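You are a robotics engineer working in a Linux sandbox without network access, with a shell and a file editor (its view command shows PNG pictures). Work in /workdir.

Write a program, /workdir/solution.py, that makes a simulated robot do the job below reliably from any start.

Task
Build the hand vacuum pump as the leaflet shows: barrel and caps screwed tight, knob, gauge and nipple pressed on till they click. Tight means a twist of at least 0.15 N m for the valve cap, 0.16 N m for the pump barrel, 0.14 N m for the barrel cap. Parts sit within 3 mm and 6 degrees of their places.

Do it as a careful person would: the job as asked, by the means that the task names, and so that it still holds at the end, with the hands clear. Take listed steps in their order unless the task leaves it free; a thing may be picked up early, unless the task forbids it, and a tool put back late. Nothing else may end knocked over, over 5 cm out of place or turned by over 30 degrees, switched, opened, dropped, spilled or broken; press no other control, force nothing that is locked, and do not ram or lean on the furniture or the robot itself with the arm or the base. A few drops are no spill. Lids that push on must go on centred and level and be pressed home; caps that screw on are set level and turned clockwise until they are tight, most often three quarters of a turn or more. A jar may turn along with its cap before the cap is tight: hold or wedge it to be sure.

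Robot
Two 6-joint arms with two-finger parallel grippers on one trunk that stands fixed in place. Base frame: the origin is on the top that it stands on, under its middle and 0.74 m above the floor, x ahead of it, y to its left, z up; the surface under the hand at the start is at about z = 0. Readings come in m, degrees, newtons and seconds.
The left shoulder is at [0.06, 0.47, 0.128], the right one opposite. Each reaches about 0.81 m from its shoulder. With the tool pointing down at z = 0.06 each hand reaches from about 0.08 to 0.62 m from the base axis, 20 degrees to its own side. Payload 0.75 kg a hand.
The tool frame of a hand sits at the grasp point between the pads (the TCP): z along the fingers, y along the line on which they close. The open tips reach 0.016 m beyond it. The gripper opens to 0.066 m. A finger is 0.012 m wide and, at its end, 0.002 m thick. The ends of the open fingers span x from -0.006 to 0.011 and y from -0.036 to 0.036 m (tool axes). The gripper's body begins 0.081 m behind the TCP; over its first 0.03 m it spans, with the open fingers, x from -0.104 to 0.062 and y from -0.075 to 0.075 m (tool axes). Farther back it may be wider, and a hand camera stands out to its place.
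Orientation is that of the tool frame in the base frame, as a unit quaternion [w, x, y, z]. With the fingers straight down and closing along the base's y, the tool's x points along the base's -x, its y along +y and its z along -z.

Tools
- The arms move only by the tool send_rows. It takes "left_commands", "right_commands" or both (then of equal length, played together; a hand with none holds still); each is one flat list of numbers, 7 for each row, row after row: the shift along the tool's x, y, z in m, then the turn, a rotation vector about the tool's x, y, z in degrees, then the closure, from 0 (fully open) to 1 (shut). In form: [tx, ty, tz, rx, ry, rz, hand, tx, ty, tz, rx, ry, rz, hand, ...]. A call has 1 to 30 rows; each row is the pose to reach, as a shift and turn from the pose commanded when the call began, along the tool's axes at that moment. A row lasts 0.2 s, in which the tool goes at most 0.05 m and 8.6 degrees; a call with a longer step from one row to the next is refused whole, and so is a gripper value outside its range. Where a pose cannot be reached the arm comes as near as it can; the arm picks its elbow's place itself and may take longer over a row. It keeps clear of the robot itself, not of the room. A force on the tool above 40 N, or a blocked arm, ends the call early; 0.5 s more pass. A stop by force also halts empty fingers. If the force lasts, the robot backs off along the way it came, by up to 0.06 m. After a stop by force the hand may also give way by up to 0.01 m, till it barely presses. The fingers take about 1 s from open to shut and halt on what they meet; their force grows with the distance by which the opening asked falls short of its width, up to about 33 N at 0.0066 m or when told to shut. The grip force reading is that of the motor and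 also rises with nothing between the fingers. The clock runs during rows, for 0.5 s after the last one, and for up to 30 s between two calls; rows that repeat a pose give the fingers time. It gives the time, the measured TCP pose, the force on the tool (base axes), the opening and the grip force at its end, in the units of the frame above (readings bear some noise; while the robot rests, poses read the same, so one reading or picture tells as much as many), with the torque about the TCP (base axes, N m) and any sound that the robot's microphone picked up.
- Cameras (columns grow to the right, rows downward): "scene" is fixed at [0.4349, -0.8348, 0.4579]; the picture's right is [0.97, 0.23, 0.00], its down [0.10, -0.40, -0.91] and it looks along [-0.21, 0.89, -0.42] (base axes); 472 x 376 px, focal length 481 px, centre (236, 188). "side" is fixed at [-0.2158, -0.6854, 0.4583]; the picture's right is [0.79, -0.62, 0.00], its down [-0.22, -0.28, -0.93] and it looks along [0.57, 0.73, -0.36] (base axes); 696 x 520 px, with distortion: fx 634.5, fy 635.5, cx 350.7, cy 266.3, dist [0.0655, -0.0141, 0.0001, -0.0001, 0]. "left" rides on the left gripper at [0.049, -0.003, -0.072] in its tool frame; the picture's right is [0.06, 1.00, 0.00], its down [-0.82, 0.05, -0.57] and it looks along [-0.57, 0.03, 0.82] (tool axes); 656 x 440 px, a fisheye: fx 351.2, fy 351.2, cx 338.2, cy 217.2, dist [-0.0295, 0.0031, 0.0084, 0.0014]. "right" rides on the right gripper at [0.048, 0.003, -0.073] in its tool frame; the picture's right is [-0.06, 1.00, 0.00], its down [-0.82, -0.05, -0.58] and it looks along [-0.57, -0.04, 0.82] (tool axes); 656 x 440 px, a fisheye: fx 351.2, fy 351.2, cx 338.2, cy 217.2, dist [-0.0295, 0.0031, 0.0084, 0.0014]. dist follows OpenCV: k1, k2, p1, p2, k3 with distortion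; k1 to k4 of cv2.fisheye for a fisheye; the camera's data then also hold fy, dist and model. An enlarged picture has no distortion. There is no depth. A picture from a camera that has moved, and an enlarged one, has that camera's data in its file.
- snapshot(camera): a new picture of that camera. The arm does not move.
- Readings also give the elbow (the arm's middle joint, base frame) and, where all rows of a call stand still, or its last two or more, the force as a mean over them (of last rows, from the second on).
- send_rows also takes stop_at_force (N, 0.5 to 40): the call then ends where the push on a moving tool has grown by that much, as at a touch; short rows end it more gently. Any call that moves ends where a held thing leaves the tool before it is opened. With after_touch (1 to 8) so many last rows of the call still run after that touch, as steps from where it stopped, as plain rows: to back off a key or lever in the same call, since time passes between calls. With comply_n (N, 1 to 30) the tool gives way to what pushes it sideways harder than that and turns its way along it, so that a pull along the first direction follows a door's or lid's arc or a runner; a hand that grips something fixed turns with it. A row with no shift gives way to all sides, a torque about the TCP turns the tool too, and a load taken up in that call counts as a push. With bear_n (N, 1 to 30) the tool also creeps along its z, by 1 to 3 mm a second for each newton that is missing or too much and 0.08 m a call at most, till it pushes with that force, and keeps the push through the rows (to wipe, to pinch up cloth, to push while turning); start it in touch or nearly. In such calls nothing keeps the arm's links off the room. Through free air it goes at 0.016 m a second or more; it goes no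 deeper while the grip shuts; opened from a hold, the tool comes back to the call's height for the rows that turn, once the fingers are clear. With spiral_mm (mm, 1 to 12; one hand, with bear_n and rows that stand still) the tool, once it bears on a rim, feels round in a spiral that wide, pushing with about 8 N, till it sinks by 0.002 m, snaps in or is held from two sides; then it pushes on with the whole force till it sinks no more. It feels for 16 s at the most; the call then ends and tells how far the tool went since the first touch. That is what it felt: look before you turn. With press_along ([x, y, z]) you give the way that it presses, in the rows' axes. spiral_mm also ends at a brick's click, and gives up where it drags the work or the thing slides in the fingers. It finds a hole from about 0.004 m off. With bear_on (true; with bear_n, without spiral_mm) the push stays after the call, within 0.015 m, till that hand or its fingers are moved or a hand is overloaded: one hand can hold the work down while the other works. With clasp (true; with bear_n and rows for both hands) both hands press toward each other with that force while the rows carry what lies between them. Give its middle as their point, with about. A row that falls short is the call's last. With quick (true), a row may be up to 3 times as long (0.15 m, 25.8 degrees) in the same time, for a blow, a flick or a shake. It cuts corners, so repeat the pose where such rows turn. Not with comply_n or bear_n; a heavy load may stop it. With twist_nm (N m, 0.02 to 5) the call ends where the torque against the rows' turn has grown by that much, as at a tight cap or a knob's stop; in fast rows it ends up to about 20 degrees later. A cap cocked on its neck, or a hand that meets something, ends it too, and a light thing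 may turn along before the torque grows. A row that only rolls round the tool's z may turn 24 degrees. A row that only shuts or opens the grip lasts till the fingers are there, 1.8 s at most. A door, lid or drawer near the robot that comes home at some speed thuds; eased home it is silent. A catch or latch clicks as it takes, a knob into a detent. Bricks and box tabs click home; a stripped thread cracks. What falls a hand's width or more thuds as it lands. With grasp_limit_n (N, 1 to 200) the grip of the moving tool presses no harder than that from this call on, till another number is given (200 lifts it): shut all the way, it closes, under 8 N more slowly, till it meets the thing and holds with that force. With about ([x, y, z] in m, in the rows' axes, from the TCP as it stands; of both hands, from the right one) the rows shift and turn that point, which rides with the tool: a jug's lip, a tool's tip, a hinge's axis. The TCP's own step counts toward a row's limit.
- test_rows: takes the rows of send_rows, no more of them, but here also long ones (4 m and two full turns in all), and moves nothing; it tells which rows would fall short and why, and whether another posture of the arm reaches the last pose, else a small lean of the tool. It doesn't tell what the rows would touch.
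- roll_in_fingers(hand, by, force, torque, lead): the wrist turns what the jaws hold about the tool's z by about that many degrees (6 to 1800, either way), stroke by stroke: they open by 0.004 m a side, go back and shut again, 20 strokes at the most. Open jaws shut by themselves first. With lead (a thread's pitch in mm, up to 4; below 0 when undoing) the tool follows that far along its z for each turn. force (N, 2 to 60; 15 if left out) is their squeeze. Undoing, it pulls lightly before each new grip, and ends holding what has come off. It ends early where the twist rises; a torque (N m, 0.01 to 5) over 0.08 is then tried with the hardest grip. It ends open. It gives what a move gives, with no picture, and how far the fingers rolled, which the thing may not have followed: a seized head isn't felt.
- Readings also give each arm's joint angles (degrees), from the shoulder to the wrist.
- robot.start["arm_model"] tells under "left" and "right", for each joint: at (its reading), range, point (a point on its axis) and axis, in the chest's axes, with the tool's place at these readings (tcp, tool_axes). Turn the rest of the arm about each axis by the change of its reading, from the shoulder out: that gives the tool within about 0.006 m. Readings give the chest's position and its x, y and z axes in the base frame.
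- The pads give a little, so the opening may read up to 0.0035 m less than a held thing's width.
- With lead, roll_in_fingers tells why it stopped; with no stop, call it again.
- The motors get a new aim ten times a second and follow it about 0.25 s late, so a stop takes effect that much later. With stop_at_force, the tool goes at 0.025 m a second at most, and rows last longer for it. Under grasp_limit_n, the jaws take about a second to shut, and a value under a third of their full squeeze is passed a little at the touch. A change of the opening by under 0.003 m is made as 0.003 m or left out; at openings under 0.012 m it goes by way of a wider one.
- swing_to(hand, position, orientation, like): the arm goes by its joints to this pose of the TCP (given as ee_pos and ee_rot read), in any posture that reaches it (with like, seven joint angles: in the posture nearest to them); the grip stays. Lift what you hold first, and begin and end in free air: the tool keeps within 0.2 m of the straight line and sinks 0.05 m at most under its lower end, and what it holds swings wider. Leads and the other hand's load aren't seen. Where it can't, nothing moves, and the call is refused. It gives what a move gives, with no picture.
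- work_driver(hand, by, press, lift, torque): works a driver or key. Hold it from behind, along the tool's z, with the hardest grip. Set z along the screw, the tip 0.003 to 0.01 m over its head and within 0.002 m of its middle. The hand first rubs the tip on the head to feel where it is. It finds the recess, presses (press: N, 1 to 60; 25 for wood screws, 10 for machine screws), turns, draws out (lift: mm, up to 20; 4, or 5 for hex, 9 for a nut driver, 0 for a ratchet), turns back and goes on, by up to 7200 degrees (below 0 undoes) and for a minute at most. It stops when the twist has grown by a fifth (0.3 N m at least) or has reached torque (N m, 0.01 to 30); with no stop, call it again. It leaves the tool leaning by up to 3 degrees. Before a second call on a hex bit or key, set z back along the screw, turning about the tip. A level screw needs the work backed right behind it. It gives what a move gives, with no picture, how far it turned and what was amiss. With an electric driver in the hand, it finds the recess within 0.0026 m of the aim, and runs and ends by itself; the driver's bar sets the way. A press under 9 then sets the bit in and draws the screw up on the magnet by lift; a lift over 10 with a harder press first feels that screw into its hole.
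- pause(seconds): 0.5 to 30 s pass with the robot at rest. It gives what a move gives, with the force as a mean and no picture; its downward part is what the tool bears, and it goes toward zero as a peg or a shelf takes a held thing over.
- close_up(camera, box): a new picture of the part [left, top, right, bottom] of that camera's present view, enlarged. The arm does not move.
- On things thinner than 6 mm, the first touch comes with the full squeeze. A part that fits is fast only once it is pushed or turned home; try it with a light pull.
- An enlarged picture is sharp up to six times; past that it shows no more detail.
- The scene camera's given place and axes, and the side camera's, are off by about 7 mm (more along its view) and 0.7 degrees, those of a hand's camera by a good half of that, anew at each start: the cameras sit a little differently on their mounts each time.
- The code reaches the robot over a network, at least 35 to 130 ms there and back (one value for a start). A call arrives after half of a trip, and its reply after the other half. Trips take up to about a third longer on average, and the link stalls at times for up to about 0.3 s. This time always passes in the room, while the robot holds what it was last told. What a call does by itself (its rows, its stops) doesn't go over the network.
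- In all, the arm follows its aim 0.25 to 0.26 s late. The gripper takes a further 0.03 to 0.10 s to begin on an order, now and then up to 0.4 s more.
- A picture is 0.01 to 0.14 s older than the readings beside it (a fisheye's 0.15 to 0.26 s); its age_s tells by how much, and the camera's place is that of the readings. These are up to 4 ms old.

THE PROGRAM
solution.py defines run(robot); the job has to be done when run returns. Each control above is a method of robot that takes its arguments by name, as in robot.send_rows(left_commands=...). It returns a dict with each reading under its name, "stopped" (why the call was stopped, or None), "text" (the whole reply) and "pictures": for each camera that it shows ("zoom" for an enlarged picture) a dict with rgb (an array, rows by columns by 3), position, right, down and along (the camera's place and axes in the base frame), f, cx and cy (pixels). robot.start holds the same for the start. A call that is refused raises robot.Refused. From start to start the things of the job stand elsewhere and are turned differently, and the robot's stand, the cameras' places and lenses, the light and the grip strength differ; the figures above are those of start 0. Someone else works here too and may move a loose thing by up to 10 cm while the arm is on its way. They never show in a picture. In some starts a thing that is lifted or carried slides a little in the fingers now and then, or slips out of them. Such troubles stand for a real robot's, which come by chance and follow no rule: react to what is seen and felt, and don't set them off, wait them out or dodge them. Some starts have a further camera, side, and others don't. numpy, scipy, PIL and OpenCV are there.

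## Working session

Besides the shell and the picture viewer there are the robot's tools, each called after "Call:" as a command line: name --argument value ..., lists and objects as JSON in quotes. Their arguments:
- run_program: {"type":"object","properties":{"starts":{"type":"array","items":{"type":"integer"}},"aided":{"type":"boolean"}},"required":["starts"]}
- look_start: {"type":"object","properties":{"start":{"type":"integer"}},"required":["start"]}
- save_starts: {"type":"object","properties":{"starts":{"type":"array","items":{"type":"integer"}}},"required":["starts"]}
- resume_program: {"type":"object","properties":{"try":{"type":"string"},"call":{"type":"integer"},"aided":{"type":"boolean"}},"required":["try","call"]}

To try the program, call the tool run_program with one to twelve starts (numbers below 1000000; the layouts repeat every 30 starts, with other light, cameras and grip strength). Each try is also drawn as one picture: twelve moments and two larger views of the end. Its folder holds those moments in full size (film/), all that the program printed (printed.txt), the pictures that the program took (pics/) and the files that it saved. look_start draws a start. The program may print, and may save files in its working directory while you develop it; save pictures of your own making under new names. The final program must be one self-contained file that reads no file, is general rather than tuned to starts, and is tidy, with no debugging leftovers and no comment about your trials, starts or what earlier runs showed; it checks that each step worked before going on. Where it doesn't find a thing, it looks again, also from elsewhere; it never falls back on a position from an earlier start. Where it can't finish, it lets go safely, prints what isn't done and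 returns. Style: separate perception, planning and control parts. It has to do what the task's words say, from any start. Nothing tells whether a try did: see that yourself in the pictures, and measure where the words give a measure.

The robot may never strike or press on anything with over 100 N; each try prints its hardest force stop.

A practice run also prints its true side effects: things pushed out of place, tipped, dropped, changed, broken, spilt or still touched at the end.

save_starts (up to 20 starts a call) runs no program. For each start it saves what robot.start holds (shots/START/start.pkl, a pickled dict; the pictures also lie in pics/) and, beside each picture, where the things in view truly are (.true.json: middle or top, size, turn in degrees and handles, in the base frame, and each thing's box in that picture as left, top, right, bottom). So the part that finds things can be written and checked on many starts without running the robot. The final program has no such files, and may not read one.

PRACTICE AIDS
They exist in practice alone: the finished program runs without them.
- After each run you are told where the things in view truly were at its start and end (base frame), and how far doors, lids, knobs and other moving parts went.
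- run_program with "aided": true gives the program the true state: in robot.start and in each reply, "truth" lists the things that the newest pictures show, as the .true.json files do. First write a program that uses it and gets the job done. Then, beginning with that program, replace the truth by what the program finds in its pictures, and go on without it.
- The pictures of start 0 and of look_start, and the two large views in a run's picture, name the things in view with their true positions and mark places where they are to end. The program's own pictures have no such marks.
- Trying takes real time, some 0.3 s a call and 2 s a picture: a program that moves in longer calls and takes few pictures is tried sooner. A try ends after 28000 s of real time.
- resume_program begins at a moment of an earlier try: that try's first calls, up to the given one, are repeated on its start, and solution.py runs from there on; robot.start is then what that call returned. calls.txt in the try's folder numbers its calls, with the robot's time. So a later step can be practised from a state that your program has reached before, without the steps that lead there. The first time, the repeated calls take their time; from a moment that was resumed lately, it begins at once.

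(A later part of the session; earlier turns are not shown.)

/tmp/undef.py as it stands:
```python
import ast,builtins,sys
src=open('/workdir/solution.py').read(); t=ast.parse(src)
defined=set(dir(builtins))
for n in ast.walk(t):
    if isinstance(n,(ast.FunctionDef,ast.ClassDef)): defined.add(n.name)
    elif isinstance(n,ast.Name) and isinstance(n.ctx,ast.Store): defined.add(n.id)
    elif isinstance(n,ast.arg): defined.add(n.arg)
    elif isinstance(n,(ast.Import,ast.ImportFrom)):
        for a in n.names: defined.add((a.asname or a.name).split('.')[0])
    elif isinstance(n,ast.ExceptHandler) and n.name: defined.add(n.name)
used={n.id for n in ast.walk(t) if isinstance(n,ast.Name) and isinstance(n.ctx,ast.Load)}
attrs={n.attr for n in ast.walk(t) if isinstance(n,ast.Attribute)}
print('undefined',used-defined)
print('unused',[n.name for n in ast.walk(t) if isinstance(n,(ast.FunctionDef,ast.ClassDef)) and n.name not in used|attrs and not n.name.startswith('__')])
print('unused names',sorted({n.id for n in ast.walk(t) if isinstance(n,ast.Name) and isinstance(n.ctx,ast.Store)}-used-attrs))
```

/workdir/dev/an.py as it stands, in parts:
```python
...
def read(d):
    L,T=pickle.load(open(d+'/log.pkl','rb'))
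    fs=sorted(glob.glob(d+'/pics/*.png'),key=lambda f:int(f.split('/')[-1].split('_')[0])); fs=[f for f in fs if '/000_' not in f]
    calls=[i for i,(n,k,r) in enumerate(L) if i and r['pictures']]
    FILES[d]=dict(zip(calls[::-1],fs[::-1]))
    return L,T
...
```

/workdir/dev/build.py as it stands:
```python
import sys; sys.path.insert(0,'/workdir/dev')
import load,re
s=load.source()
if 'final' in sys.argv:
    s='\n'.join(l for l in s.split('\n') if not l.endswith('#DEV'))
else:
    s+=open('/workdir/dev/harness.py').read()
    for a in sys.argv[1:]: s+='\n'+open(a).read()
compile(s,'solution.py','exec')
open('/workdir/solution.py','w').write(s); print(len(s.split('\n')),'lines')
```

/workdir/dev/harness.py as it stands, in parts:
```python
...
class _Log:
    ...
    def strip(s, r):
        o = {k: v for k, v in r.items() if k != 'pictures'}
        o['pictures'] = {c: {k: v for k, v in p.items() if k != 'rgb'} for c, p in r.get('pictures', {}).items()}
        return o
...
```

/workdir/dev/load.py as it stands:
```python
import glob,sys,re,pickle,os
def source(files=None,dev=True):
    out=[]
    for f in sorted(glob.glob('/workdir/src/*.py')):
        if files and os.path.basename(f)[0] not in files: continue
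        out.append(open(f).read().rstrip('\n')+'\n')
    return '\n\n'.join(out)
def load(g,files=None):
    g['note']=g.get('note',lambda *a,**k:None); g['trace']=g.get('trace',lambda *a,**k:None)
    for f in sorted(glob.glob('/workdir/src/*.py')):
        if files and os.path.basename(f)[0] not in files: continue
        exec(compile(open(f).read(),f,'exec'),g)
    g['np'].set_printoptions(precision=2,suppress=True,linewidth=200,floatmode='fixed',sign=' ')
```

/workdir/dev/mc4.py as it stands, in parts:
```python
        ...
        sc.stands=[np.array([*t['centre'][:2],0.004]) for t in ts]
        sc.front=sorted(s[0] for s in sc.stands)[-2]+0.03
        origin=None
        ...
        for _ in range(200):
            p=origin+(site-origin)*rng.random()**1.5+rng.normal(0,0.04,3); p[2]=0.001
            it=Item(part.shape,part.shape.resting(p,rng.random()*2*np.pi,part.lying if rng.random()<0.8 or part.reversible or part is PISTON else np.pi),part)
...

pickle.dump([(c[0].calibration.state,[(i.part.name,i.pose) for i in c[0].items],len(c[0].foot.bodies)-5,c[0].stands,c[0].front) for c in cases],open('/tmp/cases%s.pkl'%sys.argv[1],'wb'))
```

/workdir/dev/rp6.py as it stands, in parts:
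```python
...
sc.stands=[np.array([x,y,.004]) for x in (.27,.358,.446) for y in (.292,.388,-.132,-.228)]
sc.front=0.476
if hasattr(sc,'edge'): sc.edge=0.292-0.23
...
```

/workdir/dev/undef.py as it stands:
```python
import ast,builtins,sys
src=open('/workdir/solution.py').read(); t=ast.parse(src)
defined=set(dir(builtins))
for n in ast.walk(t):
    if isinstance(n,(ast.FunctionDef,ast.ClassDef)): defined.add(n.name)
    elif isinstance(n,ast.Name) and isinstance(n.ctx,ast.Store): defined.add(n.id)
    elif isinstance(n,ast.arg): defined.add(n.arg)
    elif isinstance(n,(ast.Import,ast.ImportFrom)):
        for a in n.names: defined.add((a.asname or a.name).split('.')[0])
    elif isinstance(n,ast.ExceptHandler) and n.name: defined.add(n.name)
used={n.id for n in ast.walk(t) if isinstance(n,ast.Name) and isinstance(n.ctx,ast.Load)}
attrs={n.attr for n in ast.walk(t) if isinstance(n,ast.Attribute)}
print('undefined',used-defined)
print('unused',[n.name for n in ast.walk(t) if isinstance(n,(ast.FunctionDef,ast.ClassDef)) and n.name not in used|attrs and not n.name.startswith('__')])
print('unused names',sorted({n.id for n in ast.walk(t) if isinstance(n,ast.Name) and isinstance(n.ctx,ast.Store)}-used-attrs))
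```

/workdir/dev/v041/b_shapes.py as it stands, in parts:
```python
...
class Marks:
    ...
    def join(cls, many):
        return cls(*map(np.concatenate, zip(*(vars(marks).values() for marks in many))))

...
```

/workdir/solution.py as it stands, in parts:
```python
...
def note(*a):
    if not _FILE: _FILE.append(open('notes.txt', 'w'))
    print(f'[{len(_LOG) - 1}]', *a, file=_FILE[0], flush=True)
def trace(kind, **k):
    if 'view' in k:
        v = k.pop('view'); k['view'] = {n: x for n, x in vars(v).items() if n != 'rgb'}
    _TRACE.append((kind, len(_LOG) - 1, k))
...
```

```bash
cd /workdir/dev; sed -i "s/^sc.front=0.476/sc.corner=(0.476,0.292-0.23)/; /hasattr(sc,'edge')/d" rp6.py; OMP_NUM_THREADS=1 python3 rp6.py
python3 - <<'EOF'
s=open('mc4.py').read()
s=s.replace("sc.front=sorted(s[0] for s in sc.stands)[-2]+0.03","sc.corner=(sorted(s[0] for s in sc.stands)[-2]+0.03, min([t['centre'][1] for t in ts if t['name'] in ('inlet valve','outlet valve','air filter')],default=0.09)-0.23)")
s=s.replace("rng.normal(0,0.04,3)","rng.normal(0,0.075,3)")
s=s[:s.index("pickle.dump")]
open('mc5.py','w').write(s)
EOF
(OMP_NUM_THREADS=1 timeout 550 python3 mc5.py 0 2 > o0.txt 2>&1 &  OMP_NUM_THREADS=1 timeout 550 python3 mc5.py 1 2 > o1.txt 2>&1; wait); cat o0.txt o1.txt
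```

```text
30 right pitch 23 cost 3.8 [ 298.99 -153.06   23.91] 102.49999999999997
45 right pitch 23 cost 3.8 [ 298.99 -153.06   23.91] 102.49999999999997
60 right pitch 23 cost 3.8 [ 298.99 -153.06   23.91] 102.5
75 right pitch -20 cost 3.8 [ 291.14 -161.09   23.10] 101.5
90 right pitch -28 cost 3.9 [ 298.99 -153.06   23.91] 102.5
start113 1 outlet valve [ 307.00   69.00    9.00] 90 gap 4 near 34 top 32 local [-52.00  75.00   9.00] [ 0.82 -0.58  0.00]
start113 8 barrel cap [ 111.00 -357.00   27.00] 90 gap 310 near 81 top 34 local [   8.00 -390.00   27.00] [ 0.54  0.84  0.00]
start154 1 outlet valve [513.00  -2.00   9.00] 90 gap 55 near 114 top 36 local [-163.00  -82.00    9.00] [-0.77 -0.63  0.00]
start154 2 valve cap [ 457.00 -219.00   17.00] 90 RELEASE None 72 stands 3 [('right', -2, True), ('right', 6, True), ('right', 15, True), ('right', -20, True)]
start154 7 piston [ 439.00 -139.00   13.00] 102 gap 3 near 23 top 49 local [-97.00  59.00  13.00] [ 0.90  0.37 -0.21]
start156 2 valve cap [  95.00  405.00   17.00] 90 gap 326 near 195 top 33 local [ 255.00 -367.00   17.00] [ 0.05 -1.00  0.00]
start160 6 pump barrel [ 238.00 -303.00   24.00] 92 gap 204 near 20 top 34 local [ -69.00 -308.00   24.00] [ 0.81 -0.58 -0.03]
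start160 1 outlet valve [567.00 -13.00   9.00] 90 RELEASE None 6 stands 2 [('right', 40, False), ('right', 32, False), ('right', 40, False), ('right', 32, False)]
start144 9 pump knob [488.00 -81.00  19.00] 66 gap 7 near 28 top 116 local [ 33.00  86.00  19.00] [ 0.47  0.78  0.41]
start161 0 inlet valve [ 252.00  118.00    9.00] 90 gap 1 near 31 top 36 local [-70.00 -74.00   9.00] [ 0.71  0.70  0.00]
start161 1 outlet valve [ 579.00    7.00    9.00] 90 RELEASE None 18 stands 2 [('right', 40, True), ('right', 40, True), ('right', 40, True), ('right', 40, True)]
```

```bash
cd /workdir/dev; tail -n 2 o0.txt o1.txt; pgrep -fa mc5
```

```text
==> o0.txt <==
start160 6 pump barrel [ 238.00 -303.00   24.00] 92 gap 204 near 20 top 34 local [ -69.00 -308.00   24.00] [ 0.81 -0.58 -0.03]
start160 1 outlet valve [567.00 -13.00   9.00] 90 RELEASE None 6 stands 2 [('right', 40, False), ('right', 32, False), ('right', 40, False), ('right', 32, False)]

==> o1.txt <==
start161 0 inlet valve [ 252.00  118.00    9.00] 90 gap 1 near 31 top 36 local [-70.00 -74.00   9.00] [ 0.71  0.70  0.00]
start161 1 outlet valve [ 579.00    7.00    9.00] 90 RELEASE None 18 stands 2 [('right', 40, True), ('right', 40, True), ('right', 40, True), ('right', 40, True)]
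```

```bash
cd /workdir; awk 'length>120 && !/#DEV/' src/*.py; python3 dev/build.py final; python3 dev/undef.py; grep -c "note(\|trace(\|#DEV\|truth" solution.py; md5sum solution.py
```

```text
2172 lines
undefined set()
unused ['run']
unused names ['_']
0
9ab93c21e64babadab2e05c0df99945b  solution.py
```

Call:
run_program --starts '[1012,1013,1014,1015,1016,1017,1018,1019,1020,1021,1022,1023]' --aided false

```text
start 1012: the program ran to its end; ended at 1060 s after 717 calls; force stops 0; side effects: none; picture: runs/043_start1012/film.png
truly, at the start (base frame, m): pump foot middle [0.404, -0.12, 0.018], turned -108.0 degrees; air filter middle [0.27, 0.092, 0.017], turned -90.0 degrees; inlet valve middle [0.358, 0.092, 0.017], turned -90.0 degrees; outlet valve middle [0.446, 0.092, 0.017], turned -90.0 degrees; piston spring middle [0.27, -0.332, 0.025], turned -90.0 degrees; piston middle [0.446, -0.332, 0.041], turned -90.0 degrees; valve cap middle [0.275, 0.216, 0.019], turned 100.0 degrees; valve cap middle [0.358, 0.188, 0.019], turned -90.0 degrees; pump barrel middle [0.446, -0.428, 0.049], turned -90.0 degrees; barrel cap middle [0.358, -0.428, 0.014], turned -90.0 degrees; pump knob middle [0.358, -0.332, 0.021], turned -90.0 degrees; vacuum gauge middle [0.27, -0.428, 0.019], turned -90.0 degrees; hose nipple middle [0.446, 0.188, 0.021], turned -90.0 degrees; pump valve tray middle [0.37, 0.14, 0.006], turned -90.0 degrees; hand pump leaflet middle [0.627, 0.16, 0.133], turned -90.0 degrees; pump barrel tray middle [0.37, -0.38, 0.006], turned -90.0 degrees
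truly, at the end (base frame, m): pump foot middle [0.404, -0.121, 0.018], turned -108.0 degrees; air filter middle [0.421, -0.126, 0.031], turned -46.0 degrees; inlet valve middle [0.447, -0.062, 0.031], turned -156.0 degrees; outlet valve middle [0.405, -0.192, 0.031], turned -67.0 degrees; piston spring middle [0.421, -0.127, 0.055], turned -91.0 degrees; piston middle [0.422, -0.126, 0.113], turned -75.0 degrees; valve cap middle [0.405, -0.192, 0.034], turned 46.0 degrees; valve cap middle [0.446, -0.063, 0.034], turned -85.0 degrees; pump barrel middle [0.422, -0.126, 0.063], turned -67.0 degrees; barrel cap middle [0.422, -0.126, 0.106], turned -75.0 degrees; pump knob middle [0.421, -0.127, 0.153], turned -81.0 degrees; vacuum gauge middle [0.356, -0.147, 0.039], turned 76.0 degrees; hose nipple middle [0.38, -0.073, 0.042], turned 86.0 degrees; pump barrel tray middle [0.37, -0.38, 0.006], turned -90.0 degrees; dishcloth middle [0.322, -0.721, 0.018], its own corners [[0.313, -0.633, 0.003], [0.255, -0.756, 0.001], [0.365, -0.816, 0.001], [0.408, -0.607, 0.001]], 29% lying open; pump valve tray middle [0.37, 0.14, 0.006], turned -90.0 degrees

start 1013: the program ran to its end; ended at 1068 s after 699 calls; force stops 0; side effects: none; picture: runs/043_start1013/film.png
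truly, at the start (base frame, m): pump foot middle [0.31, -0.022, 0.018], turned -32.0 degrees; air filter middle [0.214, 0.187, 0.017], turned -86.0 degrees; inlet valve middle [0.302, 0.193, 0.017], turned -86.0 degrees; outlet valve middle [0.39, 0.199, 0.017], turned -86.0 degrees; piston spring middle [0.22, -0.232, 0.025], turned -90.0 degrees; piston middle [0.396, -0.232, 0.041], turned -90.0 degrees; valve cap middle [0.193, 0.232, 0.019], turned 110.0 degrees; valve cap middle [0.295, 0.289, 0.019], turned -86.0 degrees; pump barrel middle [0.396, -0.328, 0.049], turned -90.0 degrees; barrel cap middle [0.308, -0.328, 0.014], turned -90.0 degrees; pump knob middle [0.308, -0.232, 0.021], turned -90.0 degrees; vacuum gauge middle [0.22, -0.328, 0.019], turned -90.0 degrees; hose nipple middle [0.383, 0.295, 0.021], turned -86.0 degrees; pump valve tray middle [0.311, 0.242, 0.006], turned -86.0 degrees; pump barrel tray middle [0.32, -0.28, 0.006], turned -90.0 degrees; hand pump leaflet middle [0.577, 0.26, 0.133], turned -90.0 degrees
truly, at the end (base frame, m): pump foot middle [0.311, -0.021, 0.018], turned -32.0 degrees; air filter middle [0.321, -0.006, 0.031], turned -107.0 degrees; inlet valve middle [0.264, 0.034, 0.031], turned -78.0 degrees; outlet valve middle [0.381, -0.038, 0.031], turned 134.0 degrees; piston spring middle [0.32, -0.006, 0.055], turned -107.0 degrees; piston middle [0.321, -0.005, 0.113], turned -66.0 degrees; valve cap middle [0.265, 0.034, 0.034], turned 102.0 degrees; valve cap middle [0.381, -0.037, 0.034], turned -135.0 degrees; pump barrel middle [0.32, -0.005, 0.063], turned -59.0 degrees; barrel cap middle [0.32, -0.005, 0.106], turned -118.0 degrees; pump knob middle [0.321, -0.005, 0.153], turned -79.0 degrees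; vacuum gauge middle [0.325, -0.074, 0.039], turned 124.0 degrees; hose nipple middle [0.259, -0.033, 0.042], turned -176.0 degrees; dishcloth middle [0.272, -0.621, 0.018], its own corners [[0.263, -0.533, 0.003], [0.205, -0.656, 0.001], [0.315, -0.716, 0.001], [0.358, -0.507, 0.001]], 29% lying open; pump barrel tray middle [0.32, -0.28, 0.006], turned -90.0 degrees; pump valve tray middle [0.311, 0.242, 0.006], turned -86.0 degrees

start 1014: the program ran to its end; ended at 1123 s after 727 calls; force stops 0; side effects: none; picture: runs/043_start1014/film.png
truly, at the start (base frame, m): pump foot middle [0.401, -0.051, 0.018], turned -88.0 degrees; air filter middle [0.22, 0.192, 0.017], turned -90.0 degrees; inlet valve middle [0.308, 0.192, 0.017], turned -90.0 degrees; outlet valve middle [0.396, 0.192, 0.017], turned -90.0 degrees; piston spring middle [0.212, -0.239, 0.025], turned -89.0 degrees; piston middle [0.388, -0.237, 0.041], turned -89.0 degrees; valve cap middle [0.225, 0.243, 0.019], turned 60.0 degrees; valve cap middle [0.308, 0.288, 0.019], turned -90.0 degrees; pump barrel middle [0.389, -0.333, 0.049], turned -89.0 degrees; barrel cap middle [0.301, -0.334, 0.014], turned -89.0 degrees; pump knob middle [0.3, -0.238, 0.021], turned -89.0 degrees; vacuum gauge middle [0.213, -0.335, 0.019], turned -89.0 degrees; hose nipple middle [0.396, 0.288, 0.021], turned -90.0 degrees; pump valve tray middle [0.32, 0.24, 0.006], turned -90.0 degrees; pump barrel tray middle [0.313, -0.286, 0.006], turned -89.0 degrees; hand pump leaflet middle [0.577, 0.26, 0.133], turned -90.0 degrees
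truly, at the end (base frame, m): pump foot middle [0.401, -0.051, 0.018], turned -88.0 degrees; air filter middle [0.419, -0.051, 0.031], turned -55.0 degrees; inlet valve middle [0.422, 0.017, 0.031], turned -113.0 degrees; outlet valve middle [0.427, -0.119, 0.031], turned -140.0 degrees; piston spring middle [0.419, -0.051, 0.055], turned -99.0 degrees; piston middle [0.42, -0.051, 0.113], turned -76.0 degrees; valve cap middle [0.422, 0.018, 0.034], turned 6.0 degrees; valve cap middle [0.426, -0.118, 0.034], turned -105.0 degrees; pump barrel middle [0.42, -0.05, 0.063], turned -80.0 degrees; barrel cap middle [0.42, -0.05, 0.106], turned -19.0 degrees; pump knob middle [0.42, -0.051, 0.153], turned -24.0 degrees; vacuum gauge middle [0.365, -0.092, 0.039], turned 70.0 degrees; hose nipple middle [0.363, -0.014, 0.042], turned -179.0 degrees; dishcloth middle [0.273, -0.62, 0.018], its own corners [[0.263, -0.533, 0.003], [0.205, -0.656, 0.001], [0.315, -0.716, 0.001], [0.358, -0.506, 0.001]], 29% lying open; pump barrel tray middle [0.313, -0.286, 0.006], turned -89.0 degrees; pump valve tray middle [0.32, 0.24, 0.006], turned -90.0 degrees

start 1015: the program ran to its end; ended at 1048 s after 701 calls; force stops 0; side effects: none; picture: runs/043_start1015/film.png
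truly, at the start (base frame, m): pump foot middle [0.35, 0.011, 0.018], turned 36.0 degrees; air filter middle [0.254, 0.208, 0.017], turned -90.0 degrees; inlet valve middle [0.342, 0.207, 0.017], turned -90.0 degrees; outlet valve middle [0.43, 0.207, 0.017], turned -90.0 degrees; piston spring middle [0.27, -0.182, 0.025], turned -90.0 degrees; piston middle [0.446, -0.182, 0.041], turned -90.0 degrees; valve cap middle [0.251, 0.34, 0.019], turned -106.0 degrees; valve cap middle [0.343, 0.303, 0.019], turned -90.0 degrees; pump barrel middle [0.446, -0.278, 0.049], turned -90.0 degrees; barrel cap middle [0.358, -0.278, 0.014], turned -90.0 degrees; pump knob middle [0.358, -0.182, 0.021], turned -90.0 degrees; vacuum gauge middle [0.27, -0.278, 0.019], turned -90.0 degrees; hose nipple middle [0.431, 0.303, 0.021], turned -90.0 degrees; pump valve tray middle [0.354, 0.255, 0.006], turned -90.0 degrees; pump barrel tray middle [0.37, -0.23, 0.006], turned -90.0 degrees; hand pump leaflet middle [0.625, 0.331, 0.133], turned -88.0 degrees
truly, at the end (base frame, m): pump foot middle [0.35, 0.011, 0.018], turned 36.0 degrees; air filter middle [0.339, 0.026, 0.031], turned -84.0 degrees; inlet valve middle [0.282, -0.011, 0.031], turned -103.0 degrees; outlet valve middle [0.392, 0.07, 0.031], turned -136.0 degrees; piston spring middle [0.339, 0.025, 0.055], turned -43.0 degrees; piston middle [0.339, 0.026, 0.113], turned -78.0 degrees; valve cap middle [0.392, 0.07, 0.034], turned -176.0 degrees; valve cap middle [0.282, -0.01, 0.034], turned -145.0 degrees; pump barrel middle [0.339, 0.026, 0.063], turned -84.0 degrees; barrel cap middle [0.339, 0.026, 0.106], turned -78.0 degrees; pump knob middle [0.339, 0.026, 0.153], turned -74.0 degrees; vacuum gauge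 middle [0.404, 0.005, 0.039], turned -175.0 degrees; hose nipple middle [0.341, -0.041, 0.042], turned -8.0 degrees; dishcloth middle [0.323, -0.57, 0.018], its own corners [[0.313, -0.483, 0.003], [0.255, -0.606, 0.001], [0.365, -0.666, 0.001], [0.408, -0.456, 0.001]], 29% lying open; pump valve tray middle [0.354, 0.255, 0.006], turned -90.0 degrees; pump barrel tray middle [0.37, -0.23, 0.006], turned -90.0 degrees

start 1016: the program ran to its end; ended at 1096 s after 738 calls; force stops 0; side effects: none; picture: runs/043_start1016/film.png
truly, at the start (base frame, m): pump foot middle [0.376, -0.064, 0.018], turned -104.0 degrees; air filter middle [0.22, 0.142, 0.017], turned -90.0 degrees; inlet valve middle [0.308, 0.142, 0.017], turned -90.0 degrees; outlet valve middle [0.396, 0.142, 0.017], turned -90.0 degrees; piston spring middle [0.22, -0.282, 0.025], turned -90.0 degrees; piston middle [0.396, -0.282, 0.041], turned -90.0 degrees; valve cap middle [0.123, 0.195, 0.015], turned 169.0 degrees; valve cap middle [0.308, 0.238, 0.019], turned -90.0 degrees; pump barrel middle [0.396, -0.378, 0.049], turned -90.0 degrees; barrel cap middle [0.308, -0.378, 0.014], turned -90.0 degrees; pump knob middle [0.308, -0.282, 0.021], turned -90.0 degrees; vacuum gauge middle [0.22, -0.378, 0.019], turned -90.0 degrees; hose nipple middle [0.396, 0.238, 0.021], turned -90.0 degrees; pump valve tray middle [0.32, 0.19, 0.006], turned -90.0 degrees; hand pump leaflet middle [0.577, 0.21, 0.133], turned -90.0 degrees; pump barrel tray middle [0.32, -0.33, 0.006], turned -90.0 degrees
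truly, at the end (base frame, m): pump foot middle [0.375, -0.064, 0.018], turned -104.0 degrees; air filter middle [0.394, -0.068, 0.031], turned -55.0 degrees; inlet valve middle [0.415, -0.003, 0.031], turned -138.0 degrees; outlet valve middle [0.382, -0.136, 0.031], turned -66.0 degrees; piston spring middle [0.394, -0.069, 0.055], turned -105.0 degrees; piston middle [0.394, -0.068, 0.113], turned -1.0 degrees; valve cap middle [0.382, -0.135, 0.034], turned 140.0 degrees; valve cap middle [0.414, -0.003, 0.034], turned -112.0 degrees; pump barrel middle [0.394, -0.068, 0.063], turned -15.0 degrees; barrel cap middle [0.394, -0.068, 0.106], turned -97.0 degrees; pump knob middle [0.394, -0.068, 0.153], turned -97.0 degrees; vacuum gauge middle [0.33, -0.094, 0.039], turned 64.0 degrees; hose nipple middle [0.349, -0.018, 0.042], turned 165.0 degrees; pump barrel tray middle [0.32, -0.33, 0.006], turned -90.0 degrees; dishcloth middle [0.273, -0.67, 0.018], its own corners [[0.263, -0.583, 0.003], [0.205, -0.706, 0.001], [0.315, -0.766, 0.001], [0.358, -0.556, 0.001]], 29% lying open; pump valve tray middle [0.32, 0.19, 0.006], turned -90.0 degrees

start 1017: the program ran to its end; ended at 1324 s after 833 calls; force stops 0; side effects: none; picture: runs/043_start1017/film.png
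truly, at the start (base frame, m): pump foot middle [0.279, -0.028, 0.018], turned -122.0 degrees; air filter middle [0.214, 0.197, 0.017], turned -91.0 degrees; inlet valve middle [0.302, 0.196, 0.017], turned -91.0 degrees; outlet valve middle [0.39, 0.194, 0.017], turned -91.0 degrees; piston spring middle [0.22, -0.232, 0.025], turned -90.0 degrees; piston middle [0.396, -0.232, 0.041], turned -90.0 degrees; valve cap middle [0.118, 0.232, 0.015], turned 83.0 degrees; valve cap middle [0.303, 0.292, 0.019], turned -91.0 degrees; pump barrel middle [0.396, -0.328, 0.049], turned -90.0 degrees; barrel cap middle [0.308, -0.328, 0.014], turned -90.0 degrees; pump knob middle [0.308, -0.232, 0.021], turned -90.0 degrees; vacuum gauge middle [0.22, -0.328, 0.019], turned -90.0 degrees; hose nipple middle [0.391, 0.29, 0.021], turned -91.0 degrees; pump valve tray middle [0.314, 0.244, 0.006], turned -91.0 degrees; hand pump leaflet middle [0.577, 0.26, 0.133], turned -90.0 degrees; pump barrel tray middle [0.32, -0.28, 0.006], turned -90.0 degrees
truly, at the end (base frame, m): pump foot middle [0.279, -0.028, 0.018], turned -122.0 degrees; air filter middle [0.296, -0.039, 0.031], turned -72.0 degrees; inlet valve middle [0.335, 0.017, 0.031], turned -149.0 degrees; outlet valve middle [0.263, -0.099, 0.031], turned 169.0 degrees; piston spring middle [0.297, -0.039, 0.055], turned -27.0 degrees; piston middle [0.296, -0.038, 0.113], turned -14.0 degrees; valve cap middle [0.335, 0.018, 0.034], turned 116.0 degrees; valve cap middle [0.263, -0.098, 0.034], turned -122.0 degrees; pump barrel middle [0.296, -0.038, 0.063], turned -5.0 degrees; barrel cap middle [0.296, -0.038, 0.106], turned -41.0 degrees; pump knob middle [0.296, -0.038, 0.153], turned -22.0 degrees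; vacuum gauge middle [0.227, -0.043, 0.039], turned 7.0 degrees; hose nipple middle [0.268, 0.024, 0.042], turned 146.0 degrees; dishcloth middle [0.272, -0.621, 0.018], its own corners [[0.263, -0.533, 0.003], [0.205, -0.656, 0.001], [0.315, -0.716, 0.001], [0.358, -0.507, 0.001]], 29% lying open; pump barrel tray middle [0.32, -0.28, 0.006], turned -90.0 degrees; pump valve tray middle [0.314, 0.243, 0.006], turned -91.0 degrees

start 1018: the program ran to its end; ended at 1097 s after 731 calls; force stops 0; side effects: none; picture: runs/043_start1018/film.png
truly, at the start (base frame, m): pump foot middle [0.274, -0.054, 0.018], turned 55.0 degrees; air filter middle [0.199, 0.156, 0.017], turned -94.0 degrees; inlet valve middle [0.287, 0.149, 0.017], turned -94.0 degrees; outlet valve middle [0.374, 0.143, 0.017], turned -94.0 degrees; piston spring middle [0.216, -0.285, 0.025], turned -89.0 degrees; piston middle [0.392, -0.283, 0.041], turned -89.0 degrees; valve cap middle [0.128, 0.197, 0.015], turned -89.0 degrees; valve cap middle [0.294, 0.245, 0.019], turned -94.0 degrees; pump barrel middle [0.393, -0.379, 0.049], turned -89.0 degrees; barrel cap middle [0.305, -0.38, 0.014], turned -89.0 degrees; pump knob middle [0.304, -0.284, 0.021], turned -89.0 degrees; vacuum gauge middle [0.217, -0.381, 0.019], turned -89.0 degrees; hose nipple middle [0.382, 0.238, 0.021], turned -94.0 degrees; pump valve tray middle [0.302, 0.196, 0.006], turned -94.0 degrees; pump barrel tray middle [0.316, -0.332, 0.006], turned -89.0 degrees; hand pump leaflet middle [0.579, 0.216, 0.133], turned -89.0 degrees
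truly, at the end (base frame, m): pump foot middle [0.274, -0.054, 0.018], turned 56.0 degrees; air filter middle [0.258, -0.044, 0.031], turned -81.0 degrees; inlet valve middle [0.216, -0.098, 0.031], turned -84.0 degrees; outlet valve middle [0.293, 0.015, 0.031], turned -162.0 degrees; piston spring middle [0.259, -0.043, 0.055], turned -130.0 degrees; piston middle [0.258, -0.044, 0.113], turned -84.0 degrees; valve cap middle [0.216, -0.097, 0.034], turned -17.0 degrees; valve cap middle [0.293, 0.015, 0.034], turned 169.0 degrees; pump barrel middle [0.258, -0.043, 0.063], turned -109.0 degrees; barrel cap middle [0.258, -0.043, 0.106], turned -102.0 degrees; pump knob middle [0.258, -0.044, 0.153], turned -89.0 degrees; vacuum gauge middle [0.327, -0.042, 0.039], turned -132.0 degrees; hose nipple middle [0.283, -0.106, 0.042], turned -33.0 degrees; pump barrel tray middle [0.316, -0.332, 0.006], turned -89.0 degrees; dishcloth middle [0.272, -0.671, 0.018], its own corners [[0.263, -0.583, 0.003], [0.205, -0.706, 0.001], [0.315, -0.766, 0.001], [0.358, -0.557, 0.001]], 29% lying open; pump valve tray middle [0.302, 0.196, 0.006], turned -94.0 degrees

start 1019: the program ran to its end; ended at 1069 s after 720 calls; force stops 0; side effects: none; picture: runs/043_start1019/film.png
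truly, at the start (base frame, m): pump foot middle [0.323, -0.003, 0.018], turned 111.0 degrees; air filter middle [0.203, 0.204, 0.017], turned -93.0 degrees; inlet valve middle [0.291, 0.198, 0.017], turned -93.0 degrees; outlet valve middle [0.379, 0.193, 0.017], turned -93.0 degrees; piston spring middle [0.22, -0.232, 0.025], turned -90.0 degrees; piston middle [0.396, -0.232, 0.041], turned -90.0 degrees; valve cap middle [0.184, 0.266, 0.019], turned -7.0 degrees; valve cap middle [0.297, 0.294, 0.019], turned -93.0 degrees; pump barrel middle [0.396, -0.328, 0.049], turned -90.0 degrees; barrel cap middle [0.308, -0.328, 0.014], turned -90.0 degrees; pump knob middle [0.308, -0.232, 0.021], turned -90.0 degrees; vacuum gauge middle [0.22, -0.328, 0.019], turned -90.0 degrees; hose nipple middle [0.385, 0.289, 0.021], turned -93.0 degrees; pump valve tray middle [0.306, 0.246, 0.006], turned -93.0 degrees; hand pump leaflet middle [0.581, 0.247, 0.133], turned -91.0 degrees; pump barrel tray middle [0.32, -0.28, 0.006], turned -90.0 degrees
truly, at the end (base frame, m): pump foot middle [0.323, -0.003, 0.018], turned 111.0 degrees; air filter middle [0.305, -0.01, 0.031], turned -55.0 degrees; inlet valve middle [0.326, -0.074, 0.031], turned 41.0 degrees; outlet valve middle [0.276, 0.052, 0.031], turned -105.0 degrees; piston spring middle [0.305, -0.01, 0.055], turned -121.0 degrees; piston middle [0.305, -0.01, 0.113], turned -75.0 degrees; valve cap middle [0.276, 0.052, 0.034], turned -43.0 degrees; valve cap middle [0.326, -0.075, 0.034], turned 8.0 degrees; pump barrel middle [0.305, -0.01, 0.063], turned -49.0 degrees; barrel cap middle [0.305, -0.01, 0.106], turned -83.0 degrees; pump knob middle [0.305, -0.01, 0.153], turned -82.0 degrees; vacuum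 gauge middle [0.343, 0.048, 0.039], turned -38.0 degrees; hose nipple middle [0.371, -0.025, 0.042], turned 128.0 degrees; dishcloth middle [0.273, -0.62, 0.018], its own corners [[0.263, -0.533, 0.003], [0.205, -0.656, 0.001], [0.315, -0.716, 0.001], [0.358, -0.506, 0.001]], 29% lying open; pump barrel tray middle [0.32, -0.28, 0.006], turned -90.0 degrees; pump valve tray middle [0.306, 0.246, 0.006], turned -93.0 degrees

start 1020: the program ran to its end; ended at 1253 s after 795 calls; force stops 0; side effects: none; picture: runs/043_start1020/film.png
truly, at the start (base frame, m): pump foot middle [0.449, -0.039, 0.018], turned 88.0 degrees; air filter middle [0.261, 0.16, 0.017], turned -91.0 degrees; inlet valve middle [0.349, 0.157, 0.017], turned -91.0 degrees; outlet valve middle [0.437, 0.155, 0.017], turned -91.0 degrees; piston spring middle [0.27, -0.232, 0.025], turned -90.0 degrees; piston middle [0.446, -0.232, 0.041], turned -90.0 degrees; valve cap middle [0.303, 0.365, 0.015], turned 157.0 degrees; valve cap middle [0.351, 0.253, 0.019], turned -91.0 degrees; pump barrel middle [0.446, -0.328, 0.049], turned -90.0 degrees; barrel cap middle [0.358, -0.328, 0.014], turned -90.0 degrees; pump knob middle [0.358, -0.232, 0.021], turned -90.0 degrees; vacuum gauge middle [0.27, -0.328, 0.019], turned -90.0 degrees; hose nipple middle [0.439, 0.251, 0.021], turned -91.0 degrees; pump valve tray middle [0.362, 0.205, 0.006], turned -91.0 degrees; hand pump leaflet middle [0.627, 0.26, 0.133], turned -90.0 degrees; pump barrel tray middle [0.37, -0.28, 0.006], turned -90.0 degrees
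truly, at the end (base frame, m): pump foot middle [0.449, -0.039, 0.018], turned 88.0 degrees; air filter middle [0.43, -0.038, 0.031], turned -78.0 degrees; inlet valve middle [0.423, -0.106, 0.031], turned -82.0 degrees; outlet valve middle [0.428, 0.03, 0.031], turned -130.0 degrees; piston spring middle [0.431, -0.039, 0.055], turned -98.0 degrees; piston middle [0.43, -0.038, 0.113], turned -99.0 degrees; valve cap middle [0.429, 0.03, 0.034], turned 86.0 degrees; valve cap middle [0.424, -0.106, 0.034], turned 74.0 degrees; pump barrel middle [0.43, -0.038, 0.063], turned -84.0 degrees; barrel cap middle [0.43, -0.038, 0.106], turned -64.0 degrees; pump knob middle [0.43, -0.038, 0.153], turned -79.0 degrees; vacuum gauge middle [0.488, -0.001, 0.039], turned -90.0 degrees; hose nipple middle [0.485, -0.079, 0.042], turned -98.0 degrees; dishcloth middle [0.323, -0.62, 0.018], its own corners [[0.313, -0.533, 0.003], [0.255, -0.656, 0.001], [0.365, -0.716, 0.001], [0.408, -0.506, 0.001]], 29% lying open; pump barrel tray middle [0.37, -0.28, 0.006], turned -90.0 degrees; pump valve tray middle [0.362, 0.205, 0.006], turned -91.0 degrees

start 1021: the program ran to its end; ended at 1033 s after 698 calls; force stops 0; side effects: none; picture: runs/043_start1021/film.png
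truly, at the start (base frame, m): pump foot middle [0.343, -0.104, 0.018], turned -22.0 degrees; air filter middle [0.27, 0.142, 0.017], turned -90.0 degrees; inlet valve middle [0.358, 0.142, 0.017], turned -90.0 degrees; outlet valve middle [0.446, 0.142, 0.017], turned -90.0 degrees; piston spring middle [0.27, -0.282, 0.025], turned -90.0 degrees; piston middle [0.446, -0.282, 0.041], turned -90.0 degrees; valve cap middle [0.275, 0.332, 0.015], turned -14.0 degrees; valve cap middle [0.358, 0.238, 0.019], turned -90.0 degrees; pump barrel middle [0.446, -0.378, 0.049], turned -90.0 degrees; barrel cap middle [0.358, -0.378, 0.014], turned -90.0 degrees; pump knob middle [0.358, -0.282, 0.021], turned -90.0 degrees; vacuum gauge middle [0.27, -0.378, 0.019], turned -90.0 degrees; hose nipple middle [0.446, 0.238, 0.021], turned -90.0 degrees; pump valve tray middle [0.37, 0.19, 0.006], turned -90.0 degrees; hand pump leaflet middle [0.627, 0.21, 0.133], turned -90.0 degrees; pump barrel tray middle [0.37, -0.33, 0.006], turned -90.0 degrees
truly, at the end (base frame, m): pump foot middle [0.343, -0.104, 0.018], turned -22.0 degrees; air filter middle [0.351, -0.086, 0.031], turned -65.0 degrees; inlet valve middle [0.289, -0.058, 0.031], turned -79.0 degrees; outlet valve middle [0.415, -0.11, 0.031], turned -79.0 degrees; piston spring middle [0.35, -0.087, 0.055], turned -101.0 degrees; piston middle [0.351, -0.087, 0.113], turned -66.0 degrees; valve cap middle [0.415, -0.109, 0.034], turned -33.0 degrees; valve cap middle [0.289, -0.057, 0.034], turned -114.0 degrees; pump barrel middle [0.35, -0.087, 0.063], turned -58.0 degrees; barrel cap middle [0.35, -0.087, 0.106], turned -56.0 degrees; pump knob middle [0.35, -0.087, 0.153], turned -71.0 degrees; vacuum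 gauge middle [0.366, -0.154, 0.039], turned 153.0 degrees; hose nipple middle [0.294, -0.124, 0.042], turned -37.0 degrees; pump barrel tray middle [0.37, -0.33, 0.006], turned -90.0 degrees; dishcloth middle [0.323, -0.67, 0.018], its own corners [[0.313, -0.583, 0.003], [0.255, -0.706, 0.001], [0.365, -0.766, 0.001], [0.408, -0.556, 0.001]], 29% lying open; pump valve tray middle [0.37, 0.19, 0.006], turned -90.0 degrees

start 1022: the program ran to its end; ended at 1079 s after 740 calls; force stops 0; side effects: none; picture: runs/043_start1022/film.png
truly, at the start (base frame, m): pump foot middle [0.381, -0.114, 0.018], turned 56.0 degrees; air filter middle [0.27, 0.092, 0.017], turned -90.0 degrees; inlet valve middle [0.358, 0.092, 0.017], turned -90.0 degrees; outlet valve middle [0.446, 0.092, 0.017], turned -90.0 degrees; piston spring middle [0.27, -0.332, 0.025], turned -90.0 degrees; piston middle [0.446, -0.332, 0.041], turned -90.0 degrees; valve cap middle [0.248, 0.278, 0.015], turned 17.0 degrees; valve cap middle [0.358, 0.188, 0.019], turned -90.0 degrees; pump barrel middle [0.446, -0.428, 0.049], turned -90.0 degrees; barrel cap middle [0.358, -0.428, 0.014], turned -90.0 degrees; pump knob middle [0.358, -0.332, 0.021], turned -90.0 degrees; vacuum gauge middle [0.27, -0.428, 0.019], turned -90.0 degrees; hose nipple middle [0.446, 0.188, 0.021], turned -90.0 degrees; pump valve tray middle [0.37, 0.14, 0.006], turned -90.0 degrees; hand pump leaflet middle [0.627, 0.16, 0.133], turned -90.0 degrees; pump barrel tray middle [0.37, -0.38, 0.006], turned -90.0 degrees
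truly, at the end (base frame, m): pump foot middle [0.381, -0.114, 0.018], turned 56.0 degrees; air filter middle [0.365, -0.103, 0.031], turned -149.0 degrees; inlet valve middle [0.325, -0.157, 0.031], turned -92.0 degrees; outlet valve middle [0.4, -0.045, 0.031], turned -85.0 degrees; piston spring middle [0.365, -0.104, 0.055], turned -62.0 degrees; piston middle [0.365, -0.103, 0.113], turned -99.0 degrees; valve cap middle [0.4, -0.045, 0.034], turned 11.0 degrees; valve cap middle [0.324, -0.158, 0.034], turned -118.0 degrees; pump barrel middle [0.365, -0.103, 0.063], turned -99.0 degrees; barrel cap middle [0.365, -0.103, 0.106], turned -89.0 degrees; pump knob middle [0.365, -0.103, 0.153], turned -105.0 degrees; vacuum gauge middle [0.434, -0.101, 0.039], turned -136.0 degrees; hose nipple middle [0.391, -0.166, 0.042], turned 8.0 degrees; pump barrel tray middle [0.37, -0.38, 0.006], turned -90.0 degrees; dishcloth middle [0.322, -0.721, 0.018], its own corners [[0.313, -0.633, 0.003], [0.255, -0.756, 0.001], [0.365, -0.816, 0.001], [0.408, -0.607, 0.001]], 29% lying open; pump valve tray middle [0.37, 0.14, 0.006], turned -90.0 degrees

start 1023: the program ran to its end; ended at 1079 s after 732 calls; force stops 0; side effects: none; picture: runs/043_start1023/film.png
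truly, at the start (base frame, m): pump foot middle [0.284, 0.041, 0.018], turned -53.0 degrees; air filter middle [0.22, 0.242, 0.017], turned -90.0 degrees; inlet valve middle [0.308, 0.242, 0.017], turned -90.0 degrees; outlet valve middle [0.396, 0.242, 0.017], turned -90.0 degrees; piston spring middle [0.22, -0.182, 0.025], turned -90.0 degrees; piston middle [0.396, -0.182, 0.041], turned -90.0 degrees; valve cap middle [0.124, 0.286, 0.015], turned 42.0 degrees; valve cap middle [0.308, 0.338, 0.019], turned -90.0 degrees; pump barrel middle [0.396, -0.278, 0.049], turned -90.0 degrees; barrel cap middle [0.308, -0.278, 0.014], turned -90.0 degrees; pump knob middle [0.308, -0.182, 0.021], turned -90.0 degrees; vacuum gauge middle [0.22, -0.278, 0.019], turned -90.0 degrees; hose nipple middle [0.396, 0.338, 0.021], turned -90.0 degrees; pump valve tray middle [0.32, 0.29, 0.006], turned -90.0 degrees; hand pump leaflet middle [0.577, 0.31, 0.133], turned -90.0 degrees; pump barrel tray middle [0.32, -0.23, 0.006], turned -90.0 degrees
truly, at the end (base frame, m): pump foot middle [0.284, 0.041, 0.018], turned -53.0 degrees; air filter middle [0.299, 0.052, 0.031], turned -95.0 degrees; inlet valve middle [0.262, 0.11, 0.031], turned -119.0 degrees; outlet valve middle [0.343, 0.0, 0.031], turned -175.0 degrees; piston spring middle [0.299, 0.053, 0.055], turned -92.0 degrees; piston middle [0.299, 0.053, 0.113], turned -54.0 degrees; valve cap middle [0.262, 0.11, 0.034], turned 31.0 degrees; valve cap middle [0.343, 0.001, 0.034], turned 136.0 degrees; pump barrel middle [0.299, 0.053, 0.063], turned -53.0 degrees; barrel cap middle [0.299, 0.053, 0.106], turned -79.0 degrees; pump knob middle [0.299, 0.053, 0.153], turned -73.0 degrees; vacuum gauge middle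 [0.278, -0.013, 0.039], turned -106.0 degrees; hose nipple middle [0.231, 0.05, 0.042], turned -146.0 degrees; dishcloth middle [0.272, -0.571, 0.018], its own corners [[0.263, -0.483, 0.003], [0.205, -0.606, 0.001], [0.315, -0.666, 0.001], [0.358, -0.457, 0.001]], 29% lying open; pump valve tray middle [0.32, 0.29, 0.006], turned -90.0 degrees; pump barrel tray middle [0.32, -0.23, 0.006], turned -90.0 degrees
```

```bash
cd /workdir; cat > dev/bursts.py <<'EOF'
# from calls.txt alone: bursts of enlarged pictures after the survey tell of a search for a stray part
import sys,glob,re,os
for d in sorted(glob.glob('/workdir/runs/%03d_start*'%int(sys.argv[1]))):
    calls=[l.split() for l in open(d+'/calls.txt') if l[0].isdigit()]
    out=[];i=0
    while i<len(calls):
        j=i
        while j<len(calls) and calls[j][3]=='close_up': j+=1
        if j-i>=3: out.append('%s(%.0fs)x%d'%(calls[i][0],float(calls[i][1]),j-i))
        i=max(j,i+1)
    print(d[-4:],repr(open(d+'/printed.txt').read().strip()),' '.join(out))
EOF
python3 dev/bursts.py 43; echo; python3 dev/bursts.py 41; ls runs/041_start1011/pics | grep -v zoom | grep png | tr '\n' ' '
```

```text
1012 '' 47(91s)x3 53(98s)x5 84(142s)x4 91(148s)x3
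1013 '' 47(95s)x6 56(104s)x4 63(110s)x3 85(142s)x3 91(147s)x3
1014 '' 47(90s)x9 59(99s)x7 69(106s)x6 91(133s)x3
1015 '' 47(92s)x8 58(101s)x3 64(108s)x3 87(141s)x3 659(1002s)x10
1016 '' 46(91s)x16 65(103s)x8 76(111s)x4 99(146s)x3 105(152s)x3
1017 '' 46(96s)x7 56(105s)x9 68(114s)x4 95(150s)x3 146(214s)x3 158(241s)x3 217(328s)x11 260(404s)x8 299(468s)x10
1018 '' 46(93s)x12 61(104s)x7 71(112s)x6 96(149s)x3 102(154s)x3
1019 '' 47(93s)x7 57(101s)x10 70(109s)x5 78(115s)x3 98(142s)x3
1020 '' 47(96s)x8 58(105s)x5 66(112s)x3 88(144s)x3
1021 '' 45(88s)x9 57(98s)x6 66(106s)x6 90(143s)x3 96(148s)x3
1022 '' 46(90s)x3 52(97s)x3 78(139s)x5 86(145s)x3 132(202s)x3 192(266s)x3
1023 '' 47(93s)x6 56(102s)x12 71(111s)x6 80(117s)x5 100(144s)x3 430(619s)x7

1000 '' 47(94s)x7 57(104s)x6 66(112s)x6 75(119s)x4 95(148s)x3
1001 '' 46(90s)x6 55(97s)x3 61(103s)x6 70(108s)x4 392(557s)x6 582(847s)x6
1002 '' 47(96s)x10 60(106s)x6 69(114s)x3 93(149s)x4 196(276s)x7 235(350s)x6 271(405s)x8
1003 '' 45(91s)x8 56(100s)x4 63(106s)x3 89(140s)x3
1004 '' 46(93s)x6 55(100s)x3 61(107s)x6 70(114s)x4 83(131s)x5
1005 '' 45(90s)x11 59(101s)x8 70(110s)x7 96(147s)x3 102(152s)x3
1006 'Stopped, since no arm can stand the piston up.  Not done: piston, barrel cap, pump knob, hose nipple, vacuum gauge.' 48(92s)x7 58(100s)x4 65(106s)x8 76(113s)x4 420(605s)x13 436(622s)x5 451(657s)x4 487(717s)x10 530(785s)x6 658(998s)x11 672(1010s)x12 687(1022s)x12 702(1034s)x11 716(1046s)x11 730(1058s)x11 744(1069s)x12 759(1082s)x11 773(1094s)x12 788(1106s)x12 803(1118s)x12
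1007 '' 47(91s)x8 58(99s)x8 69(107s)x5 77(112s)x3
1008 '' 47(96s)x7 57(106s)x7 67(115s)x7 94(152s)x3 100(158s)x3
1009 '' 46(91s)x3 52(98s)x3 76(138s)x4 83(144s)x4 131(212s)x3
1010 '' 47(94s)x7 57(103s)x6 66(110s)x5 87(138s)x3 93(143s)x3
1011 '' 46(90s)x3 52(97s)x4 69(116s)x4 84(140s)x5 92(146s)x3 137(198s)x3
000_left.png 000_right.png 000_scene.png 000_side.png 005_right.png 009_right.png 013_right.png 016_right.png 020_right.png 024_right.png 027_right.png 034_left.png 038_left.png 042_left.png 045_left.png 049_left.png 053_left.png 057_left.png 064_left.png 072_left.png 078_left.png 084_left.png 094_right.png 099_right.png 102_right.png 111_right.png 121_left.png 125_left.png 134_left.png 138_left.png 150_left.png 156_left.png 161_left.png 169_left.png 173_left.png 183_left.png 188_left.png 199_left.png 205_left.png 209_left.png 220_left.png 224_left.png 237_left.png 244_right.png 281_right.png 288_left.png 292_left.png 302_left.png 307_left.png 318_left.png 325_right.png 359_right.png 365_left.png 369_left.png 379_left.png 383_left.png 392_left.png 398_right.png 416_right.png 421_right.png 425_right.png 436_right.png 440_right.png 450_right.png 455_right.png 460_right.png 471_right.png 475_right.png 491_right.png 496_right.png 529_right.png 534_right.png 538_right.png 550_right.png 554_right.png 570_right.png 575_right.png 579_right.png 589_right.png 593_right.png 608_right.png 613_right.png 643_right.png 648_right.png 652_right.png 662_right.png 666_right.png 684_left.png 688_left.png 698_left.png 712_right.png 716_right.png 727_right.png 731_right.png 748_right.png 752_right.png 763_right.png 767_right.png 
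```

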